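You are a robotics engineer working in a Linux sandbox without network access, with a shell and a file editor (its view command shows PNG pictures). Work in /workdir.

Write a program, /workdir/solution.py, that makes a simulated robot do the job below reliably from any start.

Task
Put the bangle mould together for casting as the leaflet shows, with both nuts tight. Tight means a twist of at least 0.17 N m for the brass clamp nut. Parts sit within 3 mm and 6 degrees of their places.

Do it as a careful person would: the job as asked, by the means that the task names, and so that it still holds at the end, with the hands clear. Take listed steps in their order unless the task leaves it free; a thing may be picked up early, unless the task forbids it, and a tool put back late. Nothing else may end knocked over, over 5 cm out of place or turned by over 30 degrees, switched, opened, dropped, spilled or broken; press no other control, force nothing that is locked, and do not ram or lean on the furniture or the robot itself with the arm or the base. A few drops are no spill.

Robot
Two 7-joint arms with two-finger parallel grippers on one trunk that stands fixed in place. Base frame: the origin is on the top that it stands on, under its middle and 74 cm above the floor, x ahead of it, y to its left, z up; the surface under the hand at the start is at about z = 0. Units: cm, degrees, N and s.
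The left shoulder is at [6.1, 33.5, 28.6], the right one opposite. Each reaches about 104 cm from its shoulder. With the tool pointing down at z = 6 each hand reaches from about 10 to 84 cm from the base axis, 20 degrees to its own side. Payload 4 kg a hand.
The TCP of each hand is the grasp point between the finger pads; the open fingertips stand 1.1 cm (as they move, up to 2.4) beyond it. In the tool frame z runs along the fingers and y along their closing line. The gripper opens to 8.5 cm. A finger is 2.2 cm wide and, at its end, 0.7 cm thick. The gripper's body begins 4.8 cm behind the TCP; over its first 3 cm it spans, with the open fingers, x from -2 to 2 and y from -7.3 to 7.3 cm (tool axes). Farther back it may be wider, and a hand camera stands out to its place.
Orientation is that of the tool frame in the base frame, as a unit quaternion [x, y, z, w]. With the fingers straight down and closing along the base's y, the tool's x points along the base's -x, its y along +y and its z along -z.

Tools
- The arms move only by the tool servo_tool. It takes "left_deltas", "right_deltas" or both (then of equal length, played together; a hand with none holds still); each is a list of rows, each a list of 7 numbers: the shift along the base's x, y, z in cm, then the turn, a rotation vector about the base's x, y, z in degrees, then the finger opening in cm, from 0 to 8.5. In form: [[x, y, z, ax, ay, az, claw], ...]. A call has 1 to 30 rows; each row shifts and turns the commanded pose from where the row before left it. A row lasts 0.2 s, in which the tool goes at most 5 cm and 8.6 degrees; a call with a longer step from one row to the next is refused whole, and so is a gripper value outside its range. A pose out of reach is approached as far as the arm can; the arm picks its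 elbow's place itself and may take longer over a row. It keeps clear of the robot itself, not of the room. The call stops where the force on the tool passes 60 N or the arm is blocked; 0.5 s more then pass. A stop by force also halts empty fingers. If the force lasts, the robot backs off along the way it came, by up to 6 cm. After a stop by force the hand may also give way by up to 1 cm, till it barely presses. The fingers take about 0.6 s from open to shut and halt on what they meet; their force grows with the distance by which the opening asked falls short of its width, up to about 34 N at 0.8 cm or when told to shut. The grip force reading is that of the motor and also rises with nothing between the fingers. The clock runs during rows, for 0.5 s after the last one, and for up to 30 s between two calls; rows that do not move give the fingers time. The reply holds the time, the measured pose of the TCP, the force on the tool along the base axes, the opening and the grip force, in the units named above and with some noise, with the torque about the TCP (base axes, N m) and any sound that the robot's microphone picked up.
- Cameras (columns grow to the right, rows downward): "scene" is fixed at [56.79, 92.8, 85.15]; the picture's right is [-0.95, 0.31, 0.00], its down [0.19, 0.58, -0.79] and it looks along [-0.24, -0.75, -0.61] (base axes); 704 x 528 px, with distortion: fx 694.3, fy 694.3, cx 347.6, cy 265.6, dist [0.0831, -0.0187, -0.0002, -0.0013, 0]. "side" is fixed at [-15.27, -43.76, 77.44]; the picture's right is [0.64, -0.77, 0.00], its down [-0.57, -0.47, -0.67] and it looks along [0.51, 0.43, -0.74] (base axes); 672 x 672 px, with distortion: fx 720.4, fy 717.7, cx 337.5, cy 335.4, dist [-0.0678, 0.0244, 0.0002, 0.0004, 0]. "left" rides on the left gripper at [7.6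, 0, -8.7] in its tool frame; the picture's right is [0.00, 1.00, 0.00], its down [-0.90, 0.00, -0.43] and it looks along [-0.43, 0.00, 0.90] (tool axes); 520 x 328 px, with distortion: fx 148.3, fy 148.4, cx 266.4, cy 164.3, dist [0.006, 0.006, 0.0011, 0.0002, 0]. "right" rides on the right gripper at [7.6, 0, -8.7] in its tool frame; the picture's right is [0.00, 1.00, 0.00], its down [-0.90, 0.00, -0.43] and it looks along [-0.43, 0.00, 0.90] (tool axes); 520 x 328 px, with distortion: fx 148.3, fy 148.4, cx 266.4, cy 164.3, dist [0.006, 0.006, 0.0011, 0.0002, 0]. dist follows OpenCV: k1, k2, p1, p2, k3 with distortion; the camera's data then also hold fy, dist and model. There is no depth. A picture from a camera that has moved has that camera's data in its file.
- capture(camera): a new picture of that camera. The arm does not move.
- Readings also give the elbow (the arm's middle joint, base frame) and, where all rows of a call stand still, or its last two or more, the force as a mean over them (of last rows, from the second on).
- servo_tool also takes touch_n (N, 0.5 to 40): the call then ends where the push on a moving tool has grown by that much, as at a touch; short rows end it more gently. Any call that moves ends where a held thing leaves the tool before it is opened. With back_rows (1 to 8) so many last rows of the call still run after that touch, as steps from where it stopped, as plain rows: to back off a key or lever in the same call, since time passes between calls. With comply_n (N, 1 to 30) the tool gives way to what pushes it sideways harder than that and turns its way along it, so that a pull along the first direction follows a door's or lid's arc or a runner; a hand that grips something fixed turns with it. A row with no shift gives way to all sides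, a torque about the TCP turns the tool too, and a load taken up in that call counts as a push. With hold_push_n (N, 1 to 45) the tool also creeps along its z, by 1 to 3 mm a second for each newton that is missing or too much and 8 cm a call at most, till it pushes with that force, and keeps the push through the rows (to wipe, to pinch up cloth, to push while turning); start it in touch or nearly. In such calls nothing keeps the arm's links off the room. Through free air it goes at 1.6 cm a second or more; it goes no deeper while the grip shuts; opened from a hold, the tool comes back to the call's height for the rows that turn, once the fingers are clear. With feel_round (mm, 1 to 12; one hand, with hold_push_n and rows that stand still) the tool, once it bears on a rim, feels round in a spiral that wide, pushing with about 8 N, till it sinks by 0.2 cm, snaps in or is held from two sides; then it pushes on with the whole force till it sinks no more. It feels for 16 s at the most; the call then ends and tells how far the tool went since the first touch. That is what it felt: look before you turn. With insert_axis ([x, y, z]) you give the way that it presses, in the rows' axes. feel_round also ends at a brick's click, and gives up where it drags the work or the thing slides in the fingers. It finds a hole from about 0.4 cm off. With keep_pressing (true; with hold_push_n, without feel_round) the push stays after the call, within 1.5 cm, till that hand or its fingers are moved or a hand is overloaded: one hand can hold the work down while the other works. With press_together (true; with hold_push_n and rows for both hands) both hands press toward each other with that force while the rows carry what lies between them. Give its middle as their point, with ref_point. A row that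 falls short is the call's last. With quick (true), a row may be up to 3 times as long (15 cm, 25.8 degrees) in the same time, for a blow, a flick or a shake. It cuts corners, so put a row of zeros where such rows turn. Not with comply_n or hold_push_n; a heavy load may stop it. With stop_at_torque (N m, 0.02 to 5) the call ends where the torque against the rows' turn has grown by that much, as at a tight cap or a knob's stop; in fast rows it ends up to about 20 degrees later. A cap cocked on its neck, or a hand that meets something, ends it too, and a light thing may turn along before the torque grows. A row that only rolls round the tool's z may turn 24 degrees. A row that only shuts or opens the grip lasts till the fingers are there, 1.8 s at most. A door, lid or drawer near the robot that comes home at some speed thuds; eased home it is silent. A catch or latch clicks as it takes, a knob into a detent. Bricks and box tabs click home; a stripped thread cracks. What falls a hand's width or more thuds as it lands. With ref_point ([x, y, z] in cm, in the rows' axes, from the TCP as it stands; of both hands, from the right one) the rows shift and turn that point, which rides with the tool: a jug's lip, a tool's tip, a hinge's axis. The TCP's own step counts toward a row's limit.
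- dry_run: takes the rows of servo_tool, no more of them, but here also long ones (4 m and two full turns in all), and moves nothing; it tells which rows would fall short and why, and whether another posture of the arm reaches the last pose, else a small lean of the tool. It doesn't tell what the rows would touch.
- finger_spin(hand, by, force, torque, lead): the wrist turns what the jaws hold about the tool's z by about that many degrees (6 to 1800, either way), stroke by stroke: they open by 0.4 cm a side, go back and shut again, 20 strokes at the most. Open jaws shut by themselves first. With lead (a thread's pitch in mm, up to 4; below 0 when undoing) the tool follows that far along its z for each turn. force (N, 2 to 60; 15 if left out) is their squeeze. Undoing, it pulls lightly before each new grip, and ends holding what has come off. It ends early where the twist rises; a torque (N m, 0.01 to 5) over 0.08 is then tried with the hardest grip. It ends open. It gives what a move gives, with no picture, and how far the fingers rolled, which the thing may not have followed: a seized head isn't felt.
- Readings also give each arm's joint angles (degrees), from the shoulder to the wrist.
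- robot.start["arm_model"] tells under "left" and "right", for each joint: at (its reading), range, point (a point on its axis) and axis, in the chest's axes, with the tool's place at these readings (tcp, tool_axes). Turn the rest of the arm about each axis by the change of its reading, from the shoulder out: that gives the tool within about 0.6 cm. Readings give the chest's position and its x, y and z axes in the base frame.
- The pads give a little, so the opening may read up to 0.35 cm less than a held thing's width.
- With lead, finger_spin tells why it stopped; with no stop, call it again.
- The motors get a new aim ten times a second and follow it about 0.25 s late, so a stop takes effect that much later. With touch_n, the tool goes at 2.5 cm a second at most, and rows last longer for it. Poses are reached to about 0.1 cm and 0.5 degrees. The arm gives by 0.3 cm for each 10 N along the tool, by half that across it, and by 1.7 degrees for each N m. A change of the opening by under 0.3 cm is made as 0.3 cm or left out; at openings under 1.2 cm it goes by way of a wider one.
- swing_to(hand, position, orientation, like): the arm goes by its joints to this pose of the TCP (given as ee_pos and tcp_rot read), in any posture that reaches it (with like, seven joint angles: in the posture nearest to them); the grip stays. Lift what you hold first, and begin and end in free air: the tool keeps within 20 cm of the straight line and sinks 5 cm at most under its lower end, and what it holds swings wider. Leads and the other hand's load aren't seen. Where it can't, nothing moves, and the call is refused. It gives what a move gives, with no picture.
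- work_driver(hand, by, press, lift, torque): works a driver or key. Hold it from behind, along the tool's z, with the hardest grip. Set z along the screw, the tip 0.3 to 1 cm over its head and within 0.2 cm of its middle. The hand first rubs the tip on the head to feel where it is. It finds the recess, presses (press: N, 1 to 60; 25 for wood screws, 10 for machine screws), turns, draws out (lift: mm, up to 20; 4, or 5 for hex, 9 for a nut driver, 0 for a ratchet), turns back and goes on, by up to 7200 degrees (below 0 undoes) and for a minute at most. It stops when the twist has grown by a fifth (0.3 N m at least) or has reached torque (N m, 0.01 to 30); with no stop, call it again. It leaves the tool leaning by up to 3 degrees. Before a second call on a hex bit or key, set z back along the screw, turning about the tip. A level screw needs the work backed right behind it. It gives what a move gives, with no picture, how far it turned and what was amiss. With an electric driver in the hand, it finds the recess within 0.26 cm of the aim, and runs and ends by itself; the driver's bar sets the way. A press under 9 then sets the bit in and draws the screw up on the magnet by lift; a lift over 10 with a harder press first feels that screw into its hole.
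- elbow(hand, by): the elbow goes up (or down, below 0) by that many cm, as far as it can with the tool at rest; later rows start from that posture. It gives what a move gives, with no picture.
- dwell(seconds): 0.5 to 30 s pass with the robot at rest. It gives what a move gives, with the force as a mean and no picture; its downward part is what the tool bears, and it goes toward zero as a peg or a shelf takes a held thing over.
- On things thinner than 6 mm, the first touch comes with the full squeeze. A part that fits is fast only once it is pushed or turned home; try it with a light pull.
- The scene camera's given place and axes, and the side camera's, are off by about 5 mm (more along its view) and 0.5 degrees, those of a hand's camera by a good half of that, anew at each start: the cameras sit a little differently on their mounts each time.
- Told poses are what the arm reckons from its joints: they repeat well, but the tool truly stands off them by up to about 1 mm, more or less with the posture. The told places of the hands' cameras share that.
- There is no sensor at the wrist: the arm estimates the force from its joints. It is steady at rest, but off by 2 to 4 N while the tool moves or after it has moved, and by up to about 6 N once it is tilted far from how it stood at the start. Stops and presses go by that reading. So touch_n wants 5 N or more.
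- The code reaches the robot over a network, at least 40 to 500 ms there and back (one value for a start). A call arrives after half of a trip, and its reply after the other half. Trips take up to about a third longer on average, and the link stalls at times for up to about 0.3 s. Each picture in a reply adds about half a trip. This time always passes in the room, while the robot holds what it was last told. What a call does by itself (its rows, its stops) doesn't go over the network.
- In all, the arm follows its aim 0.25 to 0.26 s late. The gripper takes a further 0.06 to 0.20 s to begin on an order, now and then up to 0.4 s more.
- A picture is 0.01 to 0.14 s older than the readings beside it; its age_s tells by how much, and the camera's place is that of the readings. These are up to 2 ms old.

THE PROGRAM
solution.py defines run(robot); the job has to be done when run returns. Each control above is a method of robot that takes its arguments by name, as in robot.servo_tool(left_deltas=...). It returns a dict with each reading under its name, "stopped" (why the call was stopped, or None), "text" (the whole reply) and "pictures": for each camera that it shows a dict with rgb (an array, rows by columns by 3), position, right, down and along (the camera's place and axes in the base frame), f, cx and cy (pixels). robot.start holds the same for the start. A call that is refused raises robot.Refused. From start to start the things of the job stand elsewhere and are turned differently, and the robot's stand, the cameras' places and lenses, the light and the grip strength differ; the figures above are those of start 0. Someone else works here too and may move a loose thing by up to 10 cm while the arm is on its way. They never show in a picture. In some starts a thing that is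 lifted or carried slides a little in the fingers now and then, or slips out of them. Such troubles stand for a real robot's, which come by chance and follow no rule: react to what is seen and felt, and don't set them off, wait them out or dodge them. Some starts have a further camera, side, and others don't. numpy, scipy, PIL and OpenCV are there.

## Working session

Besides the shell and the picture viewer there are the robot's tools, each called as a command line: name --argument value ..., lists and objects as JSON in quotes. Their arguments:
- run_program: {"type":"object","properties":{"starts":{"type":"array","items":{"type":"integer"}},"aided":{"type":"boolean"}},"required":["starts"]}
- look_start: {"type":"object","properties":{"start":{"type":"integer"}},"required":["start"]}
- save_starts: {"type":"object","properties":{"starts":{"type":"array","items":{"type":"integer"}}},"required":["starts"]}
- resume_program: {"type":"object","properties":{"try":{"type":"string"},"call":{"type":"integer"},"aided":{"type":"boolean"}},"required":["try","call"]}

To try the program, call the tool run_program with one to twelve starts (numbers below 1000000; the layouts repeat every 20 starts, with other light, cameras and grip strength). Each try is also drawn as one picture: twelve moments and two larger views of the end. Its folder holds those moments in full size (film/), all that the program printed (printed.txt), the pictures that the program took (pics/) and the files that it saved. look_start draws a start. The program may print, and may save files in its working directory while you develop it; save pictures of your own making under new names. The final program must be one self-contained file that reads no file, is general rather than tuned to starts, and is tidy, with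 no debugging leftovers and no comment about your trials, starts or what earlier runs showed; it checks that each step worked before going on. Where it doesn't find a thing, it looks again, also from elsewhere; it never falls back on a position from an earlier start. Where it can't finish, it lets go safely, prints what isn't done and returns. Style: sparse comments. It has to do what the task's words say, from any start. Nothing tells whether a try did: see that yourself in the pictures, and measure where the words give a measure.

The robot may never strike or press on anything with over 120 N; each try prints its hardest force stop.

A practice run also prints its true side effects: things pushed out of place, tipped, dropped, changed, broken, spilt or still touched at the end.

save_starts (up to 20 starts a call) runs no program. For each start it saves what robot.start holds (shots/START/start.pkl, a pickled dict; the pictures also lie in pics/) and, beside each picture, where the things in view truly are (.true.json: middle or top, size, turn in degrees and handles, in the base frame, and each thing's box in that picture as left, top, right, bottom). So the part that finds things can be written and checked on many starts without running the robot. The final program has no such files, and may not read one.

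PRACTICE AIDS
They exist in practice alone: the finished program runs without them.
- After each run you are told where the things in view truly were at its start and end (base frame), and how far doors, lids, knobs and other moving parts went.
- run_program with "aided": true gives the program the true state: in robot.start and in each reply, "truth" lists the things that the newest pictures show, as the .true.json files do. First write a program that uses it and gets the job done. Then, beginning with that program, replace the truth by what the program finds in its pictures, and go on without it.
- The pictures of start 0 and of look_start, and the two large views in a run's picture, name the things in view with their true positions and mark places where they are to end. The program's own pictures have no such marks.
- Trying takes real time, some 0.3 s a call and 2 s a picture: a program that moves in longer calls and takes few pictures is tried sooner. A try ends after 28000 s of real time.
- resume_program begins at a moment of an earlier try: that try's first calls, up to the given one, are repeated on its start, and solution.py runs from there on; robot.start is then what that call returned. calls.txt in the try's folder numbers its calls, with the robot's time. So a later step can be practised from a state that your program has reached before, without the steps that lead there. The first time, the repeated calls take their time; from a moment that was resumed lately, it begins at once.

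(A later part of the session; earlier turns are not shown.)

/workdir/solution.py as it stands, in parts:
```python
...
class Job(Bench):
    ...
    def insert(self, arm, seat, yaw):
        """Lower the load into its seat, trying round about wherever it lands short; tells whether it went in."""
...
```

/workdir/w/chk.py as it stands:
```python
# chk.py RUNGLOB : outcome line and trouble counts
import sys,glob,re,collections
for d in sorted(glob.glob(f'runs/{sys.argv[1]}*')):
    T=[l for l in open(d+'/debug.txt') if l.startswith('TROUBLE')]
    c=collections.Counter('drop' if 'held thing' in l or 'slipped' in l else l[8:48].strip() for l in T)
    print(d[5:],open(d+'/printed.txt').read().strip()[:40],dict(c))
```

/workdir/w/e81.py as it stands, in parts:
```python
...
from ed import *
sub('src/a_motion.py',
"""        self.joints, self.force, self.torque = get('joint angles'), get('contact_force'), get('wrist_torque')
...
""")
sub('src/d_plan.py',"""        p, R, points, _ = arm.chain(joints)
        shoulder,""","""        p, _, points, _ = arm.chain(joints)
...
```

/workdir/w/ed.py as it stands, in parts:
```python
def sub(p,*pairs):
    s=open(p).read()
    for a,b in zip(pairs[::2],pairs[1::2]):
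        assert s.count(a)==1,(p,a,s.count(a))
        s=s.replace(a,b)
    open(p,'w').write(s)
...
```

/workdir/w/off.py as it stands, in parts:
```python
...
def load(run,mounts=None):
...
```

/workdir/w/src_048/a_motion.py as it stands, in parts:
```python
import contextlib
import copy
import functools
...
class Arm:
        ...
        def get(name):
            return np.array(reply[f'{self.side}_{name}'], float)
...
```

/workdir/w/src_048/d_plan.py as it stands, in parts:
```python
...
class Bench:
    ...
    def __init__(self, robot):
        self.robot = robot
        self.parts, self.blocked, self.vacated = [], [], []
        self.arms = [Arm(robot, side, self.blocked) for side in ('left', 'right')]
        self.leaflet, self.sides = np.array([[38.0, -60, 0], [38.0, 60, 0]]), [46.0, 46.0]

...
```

run_program --starts '[160,161,162,165,166,167,168,169,170,172,178,179]'

```text
start 160: the program ran to its end; ended at 1114 s after 418 calls; force stops 0; side effects: none; picture: runs/049_start160/film.png
truly, at the start (base frame, cm): mould base plate middle [34.7, 2.3, 2.5], turned -111.0 degrees; mould core middle [22.7, 24.3, 3.2], turned 8.0 degrees; pink half shell middle [33.5, 30.0, 1.5], turned 176.0 degrees; pink half shell middle [32.8, 19.4, 1.5], turned 79.0 degrees; blue mould plate middle [34.8, -20.0, 1.6], turned -90.0 degrees; orange pouring cone middle [23.3, -13.5, 3.1], turned -90.0 degrees; green vent tube middle [24.5, -29.0, 2.5], turned 173.0 degrees; brass clamp nut middle [30.2, -32.5, 1.3], turned 23.0 degrees; brass clamp nut middle [29.1, -11.1, 1.8], turned 4.0 degrees; leaflet middle [55.8, 6.5, 13.3], turned -94.0 degrees; grey felt tray middle [29.9, 25.3, 0.6], turned -101.0 degrees; black felt tray middle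 [30.8, -20.0, 0.9], turned -90.0 degrees
truly, at the end (base frame, cm): mould base plate middle [34.7, 2.4, 2.5], turned -111.0 degrees; mould core middle [34.7, 2.4, 3.9], turned -10.0 degrees; pink half shell middle [33.6, -0.4, 2.2], turned -112.0 degrees; pink half shell middle [35.7, 5.1, 2.2], turned 69.0 degrees; blue mould plate middle [34.6, 2.4, 4.3], turned -111.0 degrees; orange pouring cone middle [37.8, 1.1, 5.3], turned -75.0 degrees; green vent tube middle [31.4, 3.6, 5.2], turned 22.0 degrees; brass clamp nut middle [32.9, -2.2, 5.3], turned 77.0 degrees; brass clamp nut middle [36.4, 6.9, 5.3], turned 63.0 degrees; grey felt tray middle [29.9, 25.3, 0.6], turned -101.0 degrees; black felt tray middle [30.8, -20.0, 0.9], turned -90.0 degrees; leaflet middle [55.8, 6.5, 13.3], turned -94.0 degrees
The mould is put together and both nuts are tight.

start 161: the program ran to its end; ended at 1138 s after 397 calls; force stops 0; side effects: none; picture: runs/049_start161/film.png
truly, at the start (base frame, cm): mould base plate middle [26.1, -2.9, 2.5], turned 17.0 degrees; mould core middle [22.7, 22.0, 3.2], turned -100.0 degrees; pink half shell middle [33.9, 24.3, 1.5], turned 66.0 degrees; pink half shell middle [31.9, 15.2, 1.5], turned 80.0 degrees; blue mould plate middle [34.8, -25.0, 1.6], turned -90.0 degrees; orange pouring cone middle [25.8, -18.1, 2.6], turned 38.0 degrees; green vent tube middle [31.5, -33.5, 2.5], turned -170.0 degrees; brass clamp nut middle [23.3, -28.2, 1.8], turned -90.0 degrees; brass clamp nut middle [25.1, -37.7, 1.3], turned 28.0 degrees; leaflet middle [56.2, -8.8, 13.3], turned -86.0 degrees; black felt tray middle [30.8, -25.0, 0.9], turned -90.0 degrees; grey felt tray middle [28.9, 21.0, 0.6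], turned -100.0 degrees
truly, at the end (base frame, cm): mould base plate middle [26.1, -2.9, 2.5], turned 17.0 degrees; mould core middle [26.1, -2.9, 3.9], turned -130.0 degrees; pink half shell middle [29.0, -2.1, 2.2], turned 17.0 degrees; pink half shell middle [23.4, -3.7, 2.2], turned -163.0 degrees; blue mould plate middle [26.1, -2.9, 4.3], turned 16.0 degrees; orange pouring cone middle [25.1, 0.4, 5.3], turned 8.0 degrees; green vent tube middle [27.1, -6.2, 5.2], turned -139.0 degrees; brass clamp nut middle [21.4, -4.3, 5.3], turned -117.0 degrees; brass clamp nut middle [30.8, -1.5, 5.3], turned 46.0 degrees; black felt tray middle [30.8, -25.0, 0.9], turned -90.0 degrees; grey felt tray middle [28.9, 21.0, 0.6], turned -100.0 degrees; leaflet middle [56.2, -8.8, 13.3], turned -86.0 degrees
The mould is put together and both nuts are tight.

start 162: the program ran to its end; ended at 1058 s after 384 calls; force stops 0; side effects: none; picture: runs/049_start162/film.png
truly, at the start (base frame, cm): mould base plate middle [28.4, 8.7, 2.5], turned 73.0 degrees; mould core middle [18.6, 27.4, 3.2], turned 94.0 degrees; pink half shell middle [30.9, 35.6, 1.5], turned -179.0 degrees; pink half shell middle [29.5, 25.8, 1.5], turned 92.0 degrees; blue mould plate middle [29.8, -15.0, 1.6], turned -90.0 degrees; orange pouring cone middle [27.6, -23.7, 2.6], turned -178.0 degrees; green vent tube middle [23.6, -29.7, 2.0], turned -131.0 degrees; brass clamp nut middle [17.5, -24.1, 1.8], turned 126.0 degrees; brass clamp nut middle [22.4, -16.6, 1.8], turned 93.0 degrees; leaflet middle [52.3, 7.1, 13.3], turned -90.0 degrees; black felt tray middle [25.8, -15.0, 0.9], turned -90.0 degrees; grey felt tray middle [25.3, 30.8, 0.6], turned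 -88.0 degrees
truly, at the end (base frame, cm): mould base plate middle [28.5, 8.6, 2.5], turned 73.0 degrees; mould core middle [28.5, 8.7, 3.9], turned 79.0 degrees; pink half shell middle [29.3, 11.5, 2.2], turned 73.0 degrees; pink half shell middle [27.7, 5.9, 2.2], turned -107.0 degrees; blue mould plate middle [28.5, 8.6, 4.3], turned -107.0 degrees; orange pouring cone middle [31.8, 7.7, 5.3], turned 137.0 degrees; green vent tube middle [25.2, 9.7, 5.2], turned -116.0 degrees; brass clamp nut middle [29.9, 13.3, 5.3], turned 88.0 degrees; brass clamp nut middle [27.0, 4.0, 5.3], turned 104.0 degrees; grey felt tray middle [25.3, 30.8, 0.6], turned -88.0 degrees; black felt tray middle [25.8, -15.0, 0.9], turned -90.0 degrees; leaflet middle [52.3, 7.1, 13.3], turned -90.0 degrees
The mould is put together and both nuts are tight.

start 165: the program ran to its end; ended at 1047 s after 394 calls; force stops 0; side effects: none; picture: runs/049_start165/film.png
truly, at the start (base frame, cm): mould base plate middle [24.9, 7.3, 2.5], turned -123.0 degrees; mould core middle [18.5, 28.3, 3.2], turned 2.0 degrees; pink half shell middle [28.9, 35.6, 1.5], turned -84.0 degrees; pink half shell middle [30.0, 25.3, 1.5], turned 96.0 degrees; blue mould plate middle [29.8, -15.0, 1.6], turned -90.0 degrees; orange pouring cone middle [25.3, -29.7, 2.1], turned 40.0 degrees; green vent tube middle [28.5, -6.6, 2.5], turned 84.0 degrees; brass clamp nut middle [16.3, -5.8, 1.8], turned 48.0 degrees; brass clamp nut middle [30.9, -28.5, 1.3], turned 40.0 degrees; leaflet middle [51.6, 15.0, 13.3], turned -90.0 degrees; black felt tray middle [25.8, -15.0, 0.9], turned -90.0 degrees; grey felt tray middle [25.4, 30.0, 0.6], turned -84.0 degrees
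truly, at the end (base frame, cm): mould base plate middle [24.9, 7.3, 2.5], turned -122.0 degrees; mould core middle [24.9, 7.3, 3.9], turned -43.0 degrees; pink half shell middle [23.4, 4.8, 2.2], turned -122.0 degrees; pink half shell middle [26.4, 9.7, 2.2], turned 58.0 degrees; blue mould plate middle [25.0, 7.3, 4.3], turned 58.0 degrees; orange pouring cone middle [22.1, 9.1, 5.3], turned 25.0 degrees; green vent tube middle [27.9, 5.4, 5.2], turned 128.0 degrees; brass clamp nut middle [27.5, 11.4, 5.3], turned 110.0 degrees; brass clamp nut middle [22.3, 3.2, 5.3], turned 86.0 degrees; grey felt tray middle [25.4, 30.0, 0.6], turned -84.0 degrees; black felt tray middle [25.8, -15.0, 0.9], turned -90.0 degrees; leaflet middle [51.6, 15.0, 13.3], turned -90.0 degrees
The mould is put together and both nuts are tight.

start 166: the program ran to its end; ended at 1124 s after 407 calls; force stops 0; side effects: none; picture: runs/049_start166/film.png
truly, at the start (base frame, cm): mould base plate middle [32.6, 5.5, 2.5], turned 5.0 degrees; mould core middle [28.0, 28.5, 3.2], turned -89.0 degrees; pink half shell middle [38.1, 33.8, 1.5], turned -89.0 degrees; pink half shell middle [38.3, 23.5, 1.5], turned 91.0 degrees; blue mould plate middle [38.3, -12.6, 1.6], turned -107.0 degrees; orange pouring cone middle [29.0, -8.8, 3.1], turned -88.0 degrees; green vent tube middle [29.6, -29.5, 2.0], turned -103.0 degrees; brass clamp nut middle [41.4, -24.4, 1.8], turned 24.0 degrees; brass clamp nut middle [34.0, -23.2, 1.8], turned 148.0 degrees; leaflet middle [61.8, 10.4, 13.3], turned -88.0 degrees; grey felt tray middle [34.2, 28.6, 0.6], turned -89.0 degrees; black felt tray middle [36.7, -15.0, 0.9], turned -88.0 degrees
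truly, at the end (base frame, cm): mould base plate middle [32.7, 5.4, 2.5], turned 5.0 degrees; mould core middle [32.7, 5.4, 3.9], turned -119.0 degrees; pink half shell middle [29.8, 5.1, 2.2], turned -176.0 degrees; pink half shell middle [35.7, 5.7, 2.2], turned 5.0 degrees; blue mould plate middle [32.7, 5.5, 4.3], turned 5.0 degrees; orange pouring cone middle [32.5, 8.9, 5.3], turned -87.0 degrees; green vent tube middle [33.0, 2.1, 5.2], turned -56.0 degrees; brass clamp nut middle [37.6, 5.8, 5.3], turned -28.0 degrees; brass clamp nut middle [27.8, 5.0, 5.3], turned 91.0 degrees; grey felt tray middle [34.2, 28.6, 0.6], turned -89.0 degrees; black felt tray middle [36.7, -15.0, 0.9], turned -88.0 degrees; leaflet middle [61.8, 10.4, 13.3], turned -88.0 degrees
The mould is put together and both nuts are tight.

start 167: the program ran to its end; ended at 1018 s after 382 calls; force stops 0; side effects: none; picture: runs/049_start167/film.png
truly, at the start (base frame, cm): mould base plate middle [37.2, -1.5, 2.5], turned 103.0 degrees; mould core middle [29.6, 21.0, 3.2], turned -90.0 degrees; pink half shell middle [39.8, 26.2, 1.5], turned -90.0 degrees; pink half shell middle [39.8, 15.8, 1.5], turned 90.0 degrees; blue mould plate middle [39.8, -25.0, 1.6], turned -90.0 degrees; orange pouring cone middle [28.3, -18.5, 3.1], turned -90.0 degrees; green vent tube middle [31.3, -22.4, 2.5], turned -78.0 degrees; brass clamp nut middle [31.9, -27.0, 1.8], turned 155.0 degrees; brass clamp nut middle [38.4, -34.0, 1.8], turned 63.0 degrees; leaflet middle [61.9, -4.8, 13.3], turned -88.0 degrees; black felt tray middle [35.8, -25.0, 0.9], turned -90.0 degrees; grey felt tray middle [35.8, 21.0, 0.6], turned -90.0 degrees
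truly, at the end (base frame, cm): mould base plate middle [37.1, -1.5, 2.5], turned 103.0 degrees; mould core middle [37.1, -1.5, 3.9], turned -150.0 degrees; pink half shell middle [37.8, -4.4, 2.2], turned -76.0 degrees; pink half shell middle [36.5, 1.3, 2.2], turned 103.0 degrees; blue mould plate middle [37.1, -1.5, 4.3], turned -77.0 degrees; orange pouring cone middle [40.5, -0.6, 5.3], turned -150.0 degrees; green vent tube middle [33.7, -2.2, 5.2], turned -3.0 degrees; brass clamp nut middle [38.2, -6.3, 5.3], turned -4.0 degrees; brass clamp nut middle [36.0, 3.3, 5.3], turned 111.0 degrees; black felt tray middle [35.8, -25.0, 0.9], turned -90.0 degrees; grey felt tray middle [35.8, 21.0, 0.6], turned -90.0 degrees
The mould is put together and both nuts are tight.

start 168: the program ran to its end; ended at 1189 s after 402 calls; force stops 0; side effects: none; picture: runs/049_start168/film.png
truly, at the start (base frame, cm): mould base plate middle [33.9, -6.6, 2.5], turned 154.0 degrees; mould core middle [29.6, 16.0, 3.2], turned -90.0 degrees; pink half shell middle [39.8, 21.2, 1.5], turned -90.0 degrees; pink half shell middle [39.8, 10.8, 1.5], turned 90.0 degrees; blue mould plate middle [40.9, -29.2, 1.6], turned -93.0 degrees; orange pouring cone middle [32.8, -22.9, 2.6], turned -66.0 degrees; green vent tube middle [36.9, -38.4, 2.5], turned 65.0 degrees; brass clamp nut middle [27.4, -32.2, 1.8], turned 163.0 degrees; brass clamp nut middle [32.4, -42.8, 1.3], turned -123.0 degrees; grey felt tray middle [35.8, 16.0, 0.6], turned -90.0 degrees; leaflet middle [61.6, -7.9, 13.3], turned -87.0 degrees; black felt tray middle [36.9, -29.0, 0.9], turned -93.0 degrees
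truly, at the end (base frame, cm): mould base plate middle [33.9, -6.6, 2.5], turned 154.0 degrees; mould core middle [33.9, -6.6, 3.9], turned -75.0 degrees; pink half shell middle [31.2, -5.4, 2.2], turned 155.0 degrees; pink half shell middle [36.6, -8.0, 2.2], turned -25.0 degrees; blue mould plate middle [33.9, -6.6, 4.3], turned -26.0 degrees; orange pouring cone middle [35.4, -3.5, 5.3], turned -81.0 degrees; green vent tube middle [32.5, -9.7, 5.2], turned 64.0 degrees; brass clamp nut middle [38.3, -8.8, 5.3], turned 106.0 degrees; brass clamp nut middle [29.5, -4.5, 5.3], turned 151.0 degrees; black felt tray middle [36.9, -29.0, 0.9], turned -93.0 degrees; grey felt tray middle [35.8, 16.0, 0.6], turned -90.0 degrees
The mould is put together and both nuts are tight.

start 169: the program ran to its end; ended at 1088 s after 406 calls; force stops 0; side effects: none; picture: runs/049_start169/film.png
truly, at the start (base frame, cm): mould base plate middle [27.0, 14.7, 2.5], turned 172.0 degrees; mould core middle [18.6, 34.9, 3.2], turned -94.0 degrees; pink half shell middle [29.1, 39.4, 1.5], turned -94.0 degrees; pink half shell middle [28.4, 29.0, 1.5], turned 86.0 degrees; blue mould plate middle [29.0, -7.8, 1.6], turned -88.0 degrees; orange pouring cone middle [19.7, -4.1, 2.6], turned 79.0 degrees; green vent tube middle [28.5, -23.1, 2.0], turned 49.0 degrees; brass clamp nut middle [18.5, -24.1, 1.3], turned 34.0 degrees; brass clamp nut middle [18.9, -17.1, 1.8], turned -121.0 degrees; leaflet middle [49.6, 16.8, 13.3], turned -93.0 degrees; black felt tray middle [25.0, -7.9, 0.9], turned -88.0 degrees; grey felt tray middle [24.8, 34.5, 0.6], turned -94.0 degrees
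truly, at the end (base frame, cm): mould base plate middle [27.0, 14.6, 2.5], turned 172.0 degrees; mould core middle [27.0, 14.6, 3.9], turned -151.0 degrees; pink half shell middle [24.1, 15.0, 2.2], turned 171.0 degrees; pink half shell middle [29.9, 14.4, 2.2], turned -9.0 degrees; blue mould plate middle [27.1, 14.6, 4.3], turned -8.0 degrees; orange pouring cone middle [27.5, 18.0, 5.3], turned -91.0 degrees; green vent tube middle [26.6, 11.2, 5.2], turned 50.0 degrees; brass clamp nut middle [22.2, 15.3, 5.3], turned -7.0 degrees; brass clamp nut middle [31.9, 14.0, 5.3], turned -17.0 degrees; grey felt tray middle [24.8, 34.5, 0.6], turned -94.0 degrees; leaflet middle [49.6, 16.8, 13.3], turned -93.0 degrees; black felt tray middle [25.0, -7.9, 0.9], turned -88.0 degrees
The mould is put together and both nuts are tight.

start 170: the program ran to its end; ended at 1029 s after 388 calls; force stops 0; side effects: none; picture: runs/049_start170/film.png
truly, at the start (base frame, cm): mould base plate middle [19.9, 4.7, 2.5], turned 104.0 degrees; mould core middle [18.8, 24.2, 3.2], turned 38.0 degrees; pink half shell middle [29.8, 31.2, 1.5], turned -90.0 degrees; pink half shell middle [30.0, 18.5, 1.5], turned 90.0 degrees; blue mould plate middle [29.3, -14.5, 1.6], turned -11.0 degrees; orange pouring cone middle [18.1, -11.8, 3.1], turned -88.0 degrees; green vent tube middle [18.7, -34.3, 2.0], turned 132.0 degrees; brass clamp nut middle [27.8, -32.2, 1.3], turned -95.0 degrees; brass clamp nut middle [20.7, -26.2, 1.8], turned -88.0 degrees; leaflet middle [50.5, 11.5, 13.3], turned -87.0 degrees; grey felt tray middle [25.8, 26.0, 0.6], turned -90.0 degrees; black felt tray middle [25.7, -18.1, 0.9], turned -88.0 degrees
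truly, at the end (base frame, cm): mould base plate middle [19.9, 4.8, 2.5], turned 104.0 degrees; mould core middle [19.9, 4.8, 3.9], turned 7.0 degrees; pink half shell middle [20.5, 1.9, 2.2], turned -75.0 degrees; pink half shell middle [19.1, 7.6, 2.2], turned 105.0 degrees; blue mould plate middle [19.9, 4.8, 4.3], turned -76.0 degrees; orange pouring cone middle [23.2, 5.6, 5.3], turned -178.0 degrees; green vent tube middle [16.6, 4.0, 5.2], turned -168.0 degrees; brass clamp nut middle [18.7, 9.5, 5.3], turned 171.0 degrees; brass clamp nut middle [21.0, 0.0, 5.3], turned -39.0 degrees; grey felt tray middle [25.8, 25.9, 0.6], turned -90.0 degrees; black felt tray middle [25.7, -18.1, 0.9], turned -88.0 degrees; leaflet middle [50.5, 11.5, 13.3], turned -87.0 degrees
The mould is put together and both nuts are tight.

start 172: the program ran to its end; ended at 1073 s after 382 calls; force stops 0; side effects: none; picture: runs/049_start172/film.png
truly, at the start (base frame, cm): mould base plate middle [23.9, 8.8, 2.5], turned 175.0 degrees; mould core middle [18.6, 34.8, 3.2], turned 153.0 degrees; pink half shell middle [29.5, 33.9, 1.5], turned -84.0 degrees; pink half shell middle [30.6, 23.6, 1.5], turned 96.0 degrees; blue mould plate middle [29.8, -15.0, 1.6], turned -90.0 degrees; orange pouring cone middle [17.0, -29.9, 2.1], turned 106.0 degrees; green vent tube middle [27.9, -24.9, 2.5], turned -38.0 degrees; brass clamp nut middle [24.6, -6.3, 1.8], turned 95.0 degrees; brass clamp nut middle [28.7, -29.5, 1.3], turned -40.0 degrees; leaflet middle [51.0, -0.3, 13.3], turned -92.0 degrees; black felt tray middle [25.8, -15.0, 0.9], turned -90.0 degrees; grey felt tray middle [26.0, 28.3, 0.6], turned -84.0 degrees
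truly, at the end (base frame, cm): mould base plate middle [23.9, 8.7, 2.5], turned 175.0 degrees; mould core middle [23.9, 8.7, 3.9], turned 78.0 degrees; pink half shell middle [21.0, 9.0, 2.2], turned 175.0 degrees; pink half shell middle [26.9, 8.5, 2.2], turned -4.0 degrees; blue mould plate middle [23.8, 8.7, 4.3], turned -5.0 degrees; orange pouring cone middle [24.1, 12.2, 5.3], turned 46.0 degrees; green vent tube middle [23.6, 5.3, 5.2], turned -9.0 degrees; brass clamp nut middle [28.8, 8.3, 5.3], turned 57.0 degrees; brass clamp nut middle [19.0, 9.2, 5.3], turned -28.0 degrees; grey felt tray middle [26.0, 28.3, 0.6], turned -84.0 degrees; black felt tray middle [25.8, -15.0, 0.9], turned -90.0 degrees; leaflet middle [51.0, -0.3, 13.3], turned -92.0 degrees
The mould is put together and both nuts are tight.

start 178: the program ran to its end; ended at 1087 s after 425 calls; force stops 0; side effects: none; picture: runs/049_start178/film.png
truly, at the start (base frame, cm): mould base plate middle [21.2, 4.2, 2.5], turned -73.0 degrees; mould core middle [18.5, 22.3, 3.2], turned 38.0 degrees; pink half shell middle [29.8, 31.2, 1.5], turned -90.0 degrees; pink half shell middle [29.8, 20.8, 1.5], turned 90.0 degrees; blue mould plate middle [29.8, -20.0, 1.6], turned -90.0 degrees; orange pouring cone middle [18.3, -13.5, 3.1], turned -90.0 degrees; green vent tube middle [22.1, -21.0, 2.5], turned -146.0 degrees; brass clamp nut middle [18.3, -28.3, 1.8], turned -64.0 degrees; brass clamp nut middle [23.4, -35.1, 1.3], turned -53.0 degrees; leaflet middle [52.0, -1.3, 13.3], turned -94.0 degrees; grey felt tray middle [25.8, 26.0, 0.6], turned -90.0 degrees; black felt tray middle [25.8, -20.0, 0.9], turned -90.0 degrees
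truly, at the end (base frame, cm): mould base plate middle [21.1, 4.2, 2.5], turned -73.0 degrees; mould core middle [21.1, 4.2, 3.9], turned 22.0 degrees; pink half shell middle [21.9, 1.5, 2.2], turned -73.0 degrees; pink half shell middle [20.3, 7.1, 2.2], turned 108.0 degrees; blue mould plate middle [21.1, 4.2, 4.3], turned -74.0 degrees; orange pouring cone middle [24.4, 5.2, 5.3], turned -134.0 degrees; green vent tube middle [17.8, 3.2, 5.2], turned -116.0 degrees; brass clamp nut middle [22.5, -0.5, 5.3], turned -5.0 degrees; brass clamp nut middle [19.7, 8.9, 5.3], turned -13.0 degrees; grey felt tray middle [25.8, 26.0, 0.6], turned -90.0 degrees; black felt tray middle [25.8, -20.0, 0.9], turned -90.0 degrees; leaflet middle [52.0, -1.3, 13.3], turned -94.0 degrees
The mould is put together and both nuts are tight.

start 179: the program ran to its end; ended at 1221 s after 408 calls; force stops 0; side effects: none; picture: runs/049_start179/film.png
truly, at the start (base frame, cm): mould base plate middle [22.9, 4.6, 2.5], turned 165.0 degrees; mould core middle [18.1, 25.9, 3.2], turned -89.0 degrees; pink half shell middle [24.7, 33.5, 1.5], turned 92.0 degrees; pink half shell middle [28.5, 20.9, 1.5], turned 91.0 degrees; blue mould plate middle [29.8, -20.0, 1.6], turned -90.0 degrees; orange pouring cone middle [25.4, -29.9, 2.6], turned -26.0 degrees; green vent tube middle [21.7, -19.2, 2.5], turned -109.0 degrees; brass clamp nut middle [21.8, -23.2, 1.8], turned -143.0 degrees; brass clamp nut middle [30.5, -28.9, 1.8], turned 58.0 degrees; leaflet middle [48.8, 6.9, 13.3], turned -89.0 degrees; black felt tray middle [25.8, -20.0, 0.9], turned -90.0 degrees
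truly, at the end (base frame, cm): mould base plate middle [22.9, 4.5, 2.5], turned 165.0 degrees; mould core middle [22.9, 4.5, 3.9], turned -119.0 degrees; pink half shell middle [25.8, 3.8, 2.2], turned -16.0 degrees; pink half shell middle [20.0, 5.4, 2.2], turned 167.0 degrees; blue mould plate middle [22.8, 4.5, 4.3], turned -15.0 degrees; orange pouring cone middle [23.7, 7.8, 5.3], turned 35.0 degrees; green vent tube middle [21.9, 1.1, 5.2], turned -125.0 degrees; brass clamp nut middle [18.2, 5.8, 5.3], turned 108.0 degrees; brass clamp nut middle [27.6, 3.2, 5.3], turned 5.0 degrees; grey felt tray middle [24.3, 26.1, 0.6], turned -89.0 degrees; black felt tray middle [25.8, -20.0, 0.9], turned -90.0 degrees; leaflet middle [48.8, 6.9, 13.3], turned -89.0 degrees
The mould is put together and both nuts are tight.
```

```bash
cd /workdir; grep -c "leant\|blocked" runs/049*/debug.txt | cut -d: -f2 | tr '\n' ' '; echo; python w/chk.py 049; python - <<'E'
import pickle,glob,numpy as np,collections
for f in sorted(glob.glob('runs/04[89]*/log.pkl')):
    L=pickle.load(open(f,'rb'))
    s=[(kw['torque'],'T' if 'twist' in (o['stopped'] or '') else '-',round(o.get('fingers rolled',0))) for n,kw,o in L if n=='finger_spin' and kw['torque']>0.2]
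    print(f[5:-8],s,[l for n,kw,o in L for l in o.get('text','').split('\n') if l.startswith('heard')])
E
cat w/final.py
```

```text
0 0 0 0 0 0 0 0 0 0 0 0 
049_start160 The mould is put together and both nuts  {'drop': 1}
049_start161 The mould is put together and both nuts  {}
049_start162 The mould is put together and both nuts  {}
049_start165 The mould is put together and both nuts  {}
049_start166 The mould is put together and both nuts  {}
049_start167 The mould is put together and both nuts  {}
049_start168 The mould is put together and both nuts  {'the half shell does not go into its plac': 1}
049_start169 The mould is put together and both nuts  {'something is in the way of the half shel': 1, 'the half shell keeps moving': 1}
049_start170 The mould is put together and both nuts  {}
049_start172 The mould is put together and both nuts  {}
049_start178 The mould is put together and both nuts  {'drop': 1}
049_start179 The mould is put together and both nuts  {}
048_start152 [(0.3, 'T', 19), (0.3, 'T', 1)] []
048_start153 [(0.3, 'T', 19), (0.3, 'T', 1)] []
048_start154 [(0.3, 'T', 2), (0.3, '-', 45)] []
048_start155 [(0.3, 'T', 2), (0.3, 'T', 10)] []
048_start156 [(0.3, 'T', 9), (0.3, 'T', 1)] []
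048_start157 [(0.3, 'T', 2), (0.3, 'T', 19)] []
048_start158 [(0.3, '-', 45), (0.3, '-', 45)] []
048_start159 [(0.3, 'T', 1), (0.3, 'T', 1)] []
048_start163 [(0.3, 'T', 1), (0.3, 'T', 1)] []
048_start164 [(0.3, 'T', 1), (0.3, '-', 45)] []
048_start171 [(0.3, 'T', 1), (0.3, '-', 45)] []
048_start174 [(0.3, '-', 45), (0.3, 'T', 1)] []
049_start160 [(0.3, 'T', 1), (0.3, 'T', 1)] []
049_start161 [(0.3, 'T', 2), (0.3, 'T', 10)] []
049_start162 [(0.3, 'T', 1), (0.3, 'T', 2)] []
049_start165 [(0.3, 'T', 19), (0.3, 'T', 10)] []
049_start166 [(0.3, 'T', 1), (0.3, 'T', 19)] []
049_start167 [(0.3, 'T', 1), (0.3, 'T', 1)] []
049_start168 [(0.3, 'T', 1), (0.3, 'T', 25)] []
049_start169 [(0.3, 'T', 1), (0.3, 'T', 19)] []
049_start170 [(0.3, 'T', 19), (0.3, 'T', 2)] []
049_start172 [(0.3, 'T', 9), (0.3, 'T', 18)] []
049_start178 [(0.3, 'T', 1), (0.3, 'T', 19)] []
049_start179 [(0.3, 'T', 2), (0.3, 'T', 7)] []
import re,ast,sys
text=''.join(open(f'src/{f}.py').read() for f in 'a_motion b_vision c_parts d_plan e_find f_job'.split())
lines=[l for l in text.split('\n') if not re.match(r'\s*note\(',l)]
out='\n'.join(lines)
assert 'note' not in out
tree=ast.parse(out)
open(sys.argv[1] if len(sys.argv)>1 else 'solution.py','w').write(out)
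print(len(lines),'lines; longest',sorted(((len(l),i+1) for i,l in enumerate(lines)),reverse=True)[:14])
# unused names
names=[n.id for n in ast.walk(tree) if isinstance(n,ast.Name) and isinstance(n.ctx,ast.Load)]+[n.attr for n in ast.walk(tree) if isinstance(n,ast.Attribute) and isinstance(n.ctx,ast.Load)]
for n in ast.walk(tree):
    if isinstance(n,(ast.FunctionDef,ast.ClassDef)) and n.name not in names and not n.name.startswith('__'): print('unused def',n.name)
    if isinstance(n,ast.Attribute) and isinstance(n.ctx,ast.Store) and n.attr not in names: print('unused attr',n.attr,n.lineno)
    if isinstance(n,ast.FunctionDef):
        loads={m.id for m in ast.walk(n) if isinstance(m,ast.Name) and isinstance(m.ctx,ast.Load)}
        for m in ast.walk(n):
            if isinstance(m,ast.Name) and isinstance(m.ctx,ast.Store) and m.id not in loads and m.id!='_': print('unused local',n.name,m.id,m.lineno)
        for a in n.args.args:
            if a.arg not in loads and a.arg!='self': print('unused arg',n.name,a.arg)
for n in tree.body:
    if isinstance(n,ast.Assign):
        for m in ast.walk(n):
            if isinstance(m,ast.Name) and isinstance(m.ctx,ast.Store) and m.id not in names: print('unused global',m.id)
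```

```bash
cd /workdir; python - <<'E'
import sys; sys.path.insert(0,'w')
from ed import *
sub('src/a_motion.py',"import contextlib\n",'''"""Put the bangle mould together: core, half shells, plate, both nuts tight, vent tube and pouring cone."""
import contextlib
''')
sub('src/d_plan.py',"        self.leaflet, self.sides = np.array(","        # Till the room is measured, the arms keep to a narrow space.\n        self.leaflet, self.sides = np.array(")
E
python w/final.py && python -m py_compile solution.py; grep -n -i "note\|debug\|pickle\|open(\|truth\|start [0-9]\|trial[s ]\|__import__\|print(" solution.py; grep -n "#" solution.py; sed -n 1,14p solution.py; tail -42 solution.py; cp -r src w/src_final; cp solution.py w/solution_final.py
```

```text
1711 lines; longest [(120, 490), (120, 444), (119, 1512), (119, 1387), (119, 1176), (119, 588), (118, 1493), (118, 589), (118, 369), (118, 144), (117, 1607), (117, 939), (116, 1344), (116, 1120)]
unused def run
unused arg outline eye
926:        trial = Part(part.kind, *part.moved(size * sign * step))
1253:            trial = Body(SHELL.shape, shell.p, shell.R, (0.1, 0.1, 0, 0, 0, 5))
1707:        print('The mould is put together and both nuts are tight.')
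1709:        print(f'Stopped, as {trouble}. Not done: {", ".join(words for words, _ in job.to_do())}.')
23:# ---------------------------------------------------------------- geometry
78:# ---------------------------------------------------------------- arms
221:# ---------------------------------------------------------------- cameras
333:# ---------------------------------------------------------------- shapes
468:# ---------------------------------------------------------------- the parts, each with its origin at its foot
648:# ---------------------------------------------------------------- getting about
660:        # Till the room is measured, the arms keep to a narrow space.
835:# ---------------------------------------------------------------- finding parts
1065:# ---------------------------------------------------------------- the job
1129:    # looking
1314:    # handling
"""Put the bangle mould together: core, half shells, plate, both nuts tight, vent tube and pouring cone."""
import contextlib
import copy
import functools
import itertools

import cv2
import numpy as np
from scipy.ndimage import gaussian_filter1d
from scipy.spatial.transform import Rotation as Rot

UP = np.array([0.0, 0.0, 1.0])


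        for kind in dict.fromkeys(STEPS):
            missing = STEPS.count(kind) - len(self.fitted(kind))
            steps += [(f'fit a {kind.name}', functools.partial(self.attempt, kind))] * missing
            if kind is SHELL and self.crooked():
                steps.append(('square the shells', self.square))
            if kind is NUT:
                steps += [('tighten a nut', self.tighten)] * (2 - sum(nut.tight for nut in self.fitted(NUT)))
        return steps + [('look the mould over', self.review)] * (not self.reviewed)

    def assemble(self):
        self.begin()
        in_a_row, in_all = 0, 0
        while self.to_do():
            try:
                self.free_hands()
                self.to_do()[0][1]()
                in_a_row = 0
            except Trouble as trouble:
                in_a_row, in_all = in_a_row + 1, in_all + 1
                if in_a_row > 14 or in_all > 40:
                    raise

    def withdraw(self):
        """Put down what is still held and take both hands clear."""
        for _ in range(3):
            with contextlib.suppress(Trouble):
                self.free_hands()
            for arm in self.arms:
                with contextlib.suppress(Trouble):
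                    if arm.p[2] < 14:
                        arm.go(raised(arm.aim, 15 - arm.p[2]), 1.5)
                    self.park(arm)


def run(robot):
    job = Job(robot)
    try:
        job.assemble()
        print('The mould is put together and both nuts are tight.')
    except Exception as trouble:
        print(f'Stopped, as {trouble}. Not done: {", ".join(words for words, _ in job.to_do())}.')
    job.withdraw()
```

```bash
cd /workdir; sed -i 's/\btrial\b/candidate/g' src/e_find.py src/f_job.py; python w/final.py && python -m py_compile solution.py; grep -n "candidate" solution.py; cp src/* w/src_final/ 2>/dev/null; cp solution.py w/solution_final.py; ls runs | grep -E "start(18[0-9]|19[0-9])$"; md5sum solution.py
```

```text
1711 lines; longest [(120, 490), (120, 444), (119, 1512), (119, 1387), (119, 1176), (119, 588), (118, 1493), (118, 589), (118, 369), (118, 144), (117, 1607), (117, 939), (116, 1344), (116, 1120)]
unused def run
unused arg outline eye
926:        candidate = Part(part.kind, *part.moved(size * sign * step))
927:        cover = overlap(candidate, stencils)
929:            best, part.p, part.R = cover, candidate.p, candidate.R
1253:            candidate = Body(SHELL.shape, shell.p, shell.R, (0.1, 0.1, 0, 0, 0, 5))
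1254:            candidate.pivot = np.array([STUD, 0, 0])
1255:            fit([candidate], views, (8, 6, 4, 3, 2, 2))
1256:            if candidate.match > 0.55 and candidate.seen > 0.2:
1257:                shell.p, shell.R = candidate.p, candidate.R
b9b3dac552a5feb708ed6fdb12ffe1e7  solution.py
```

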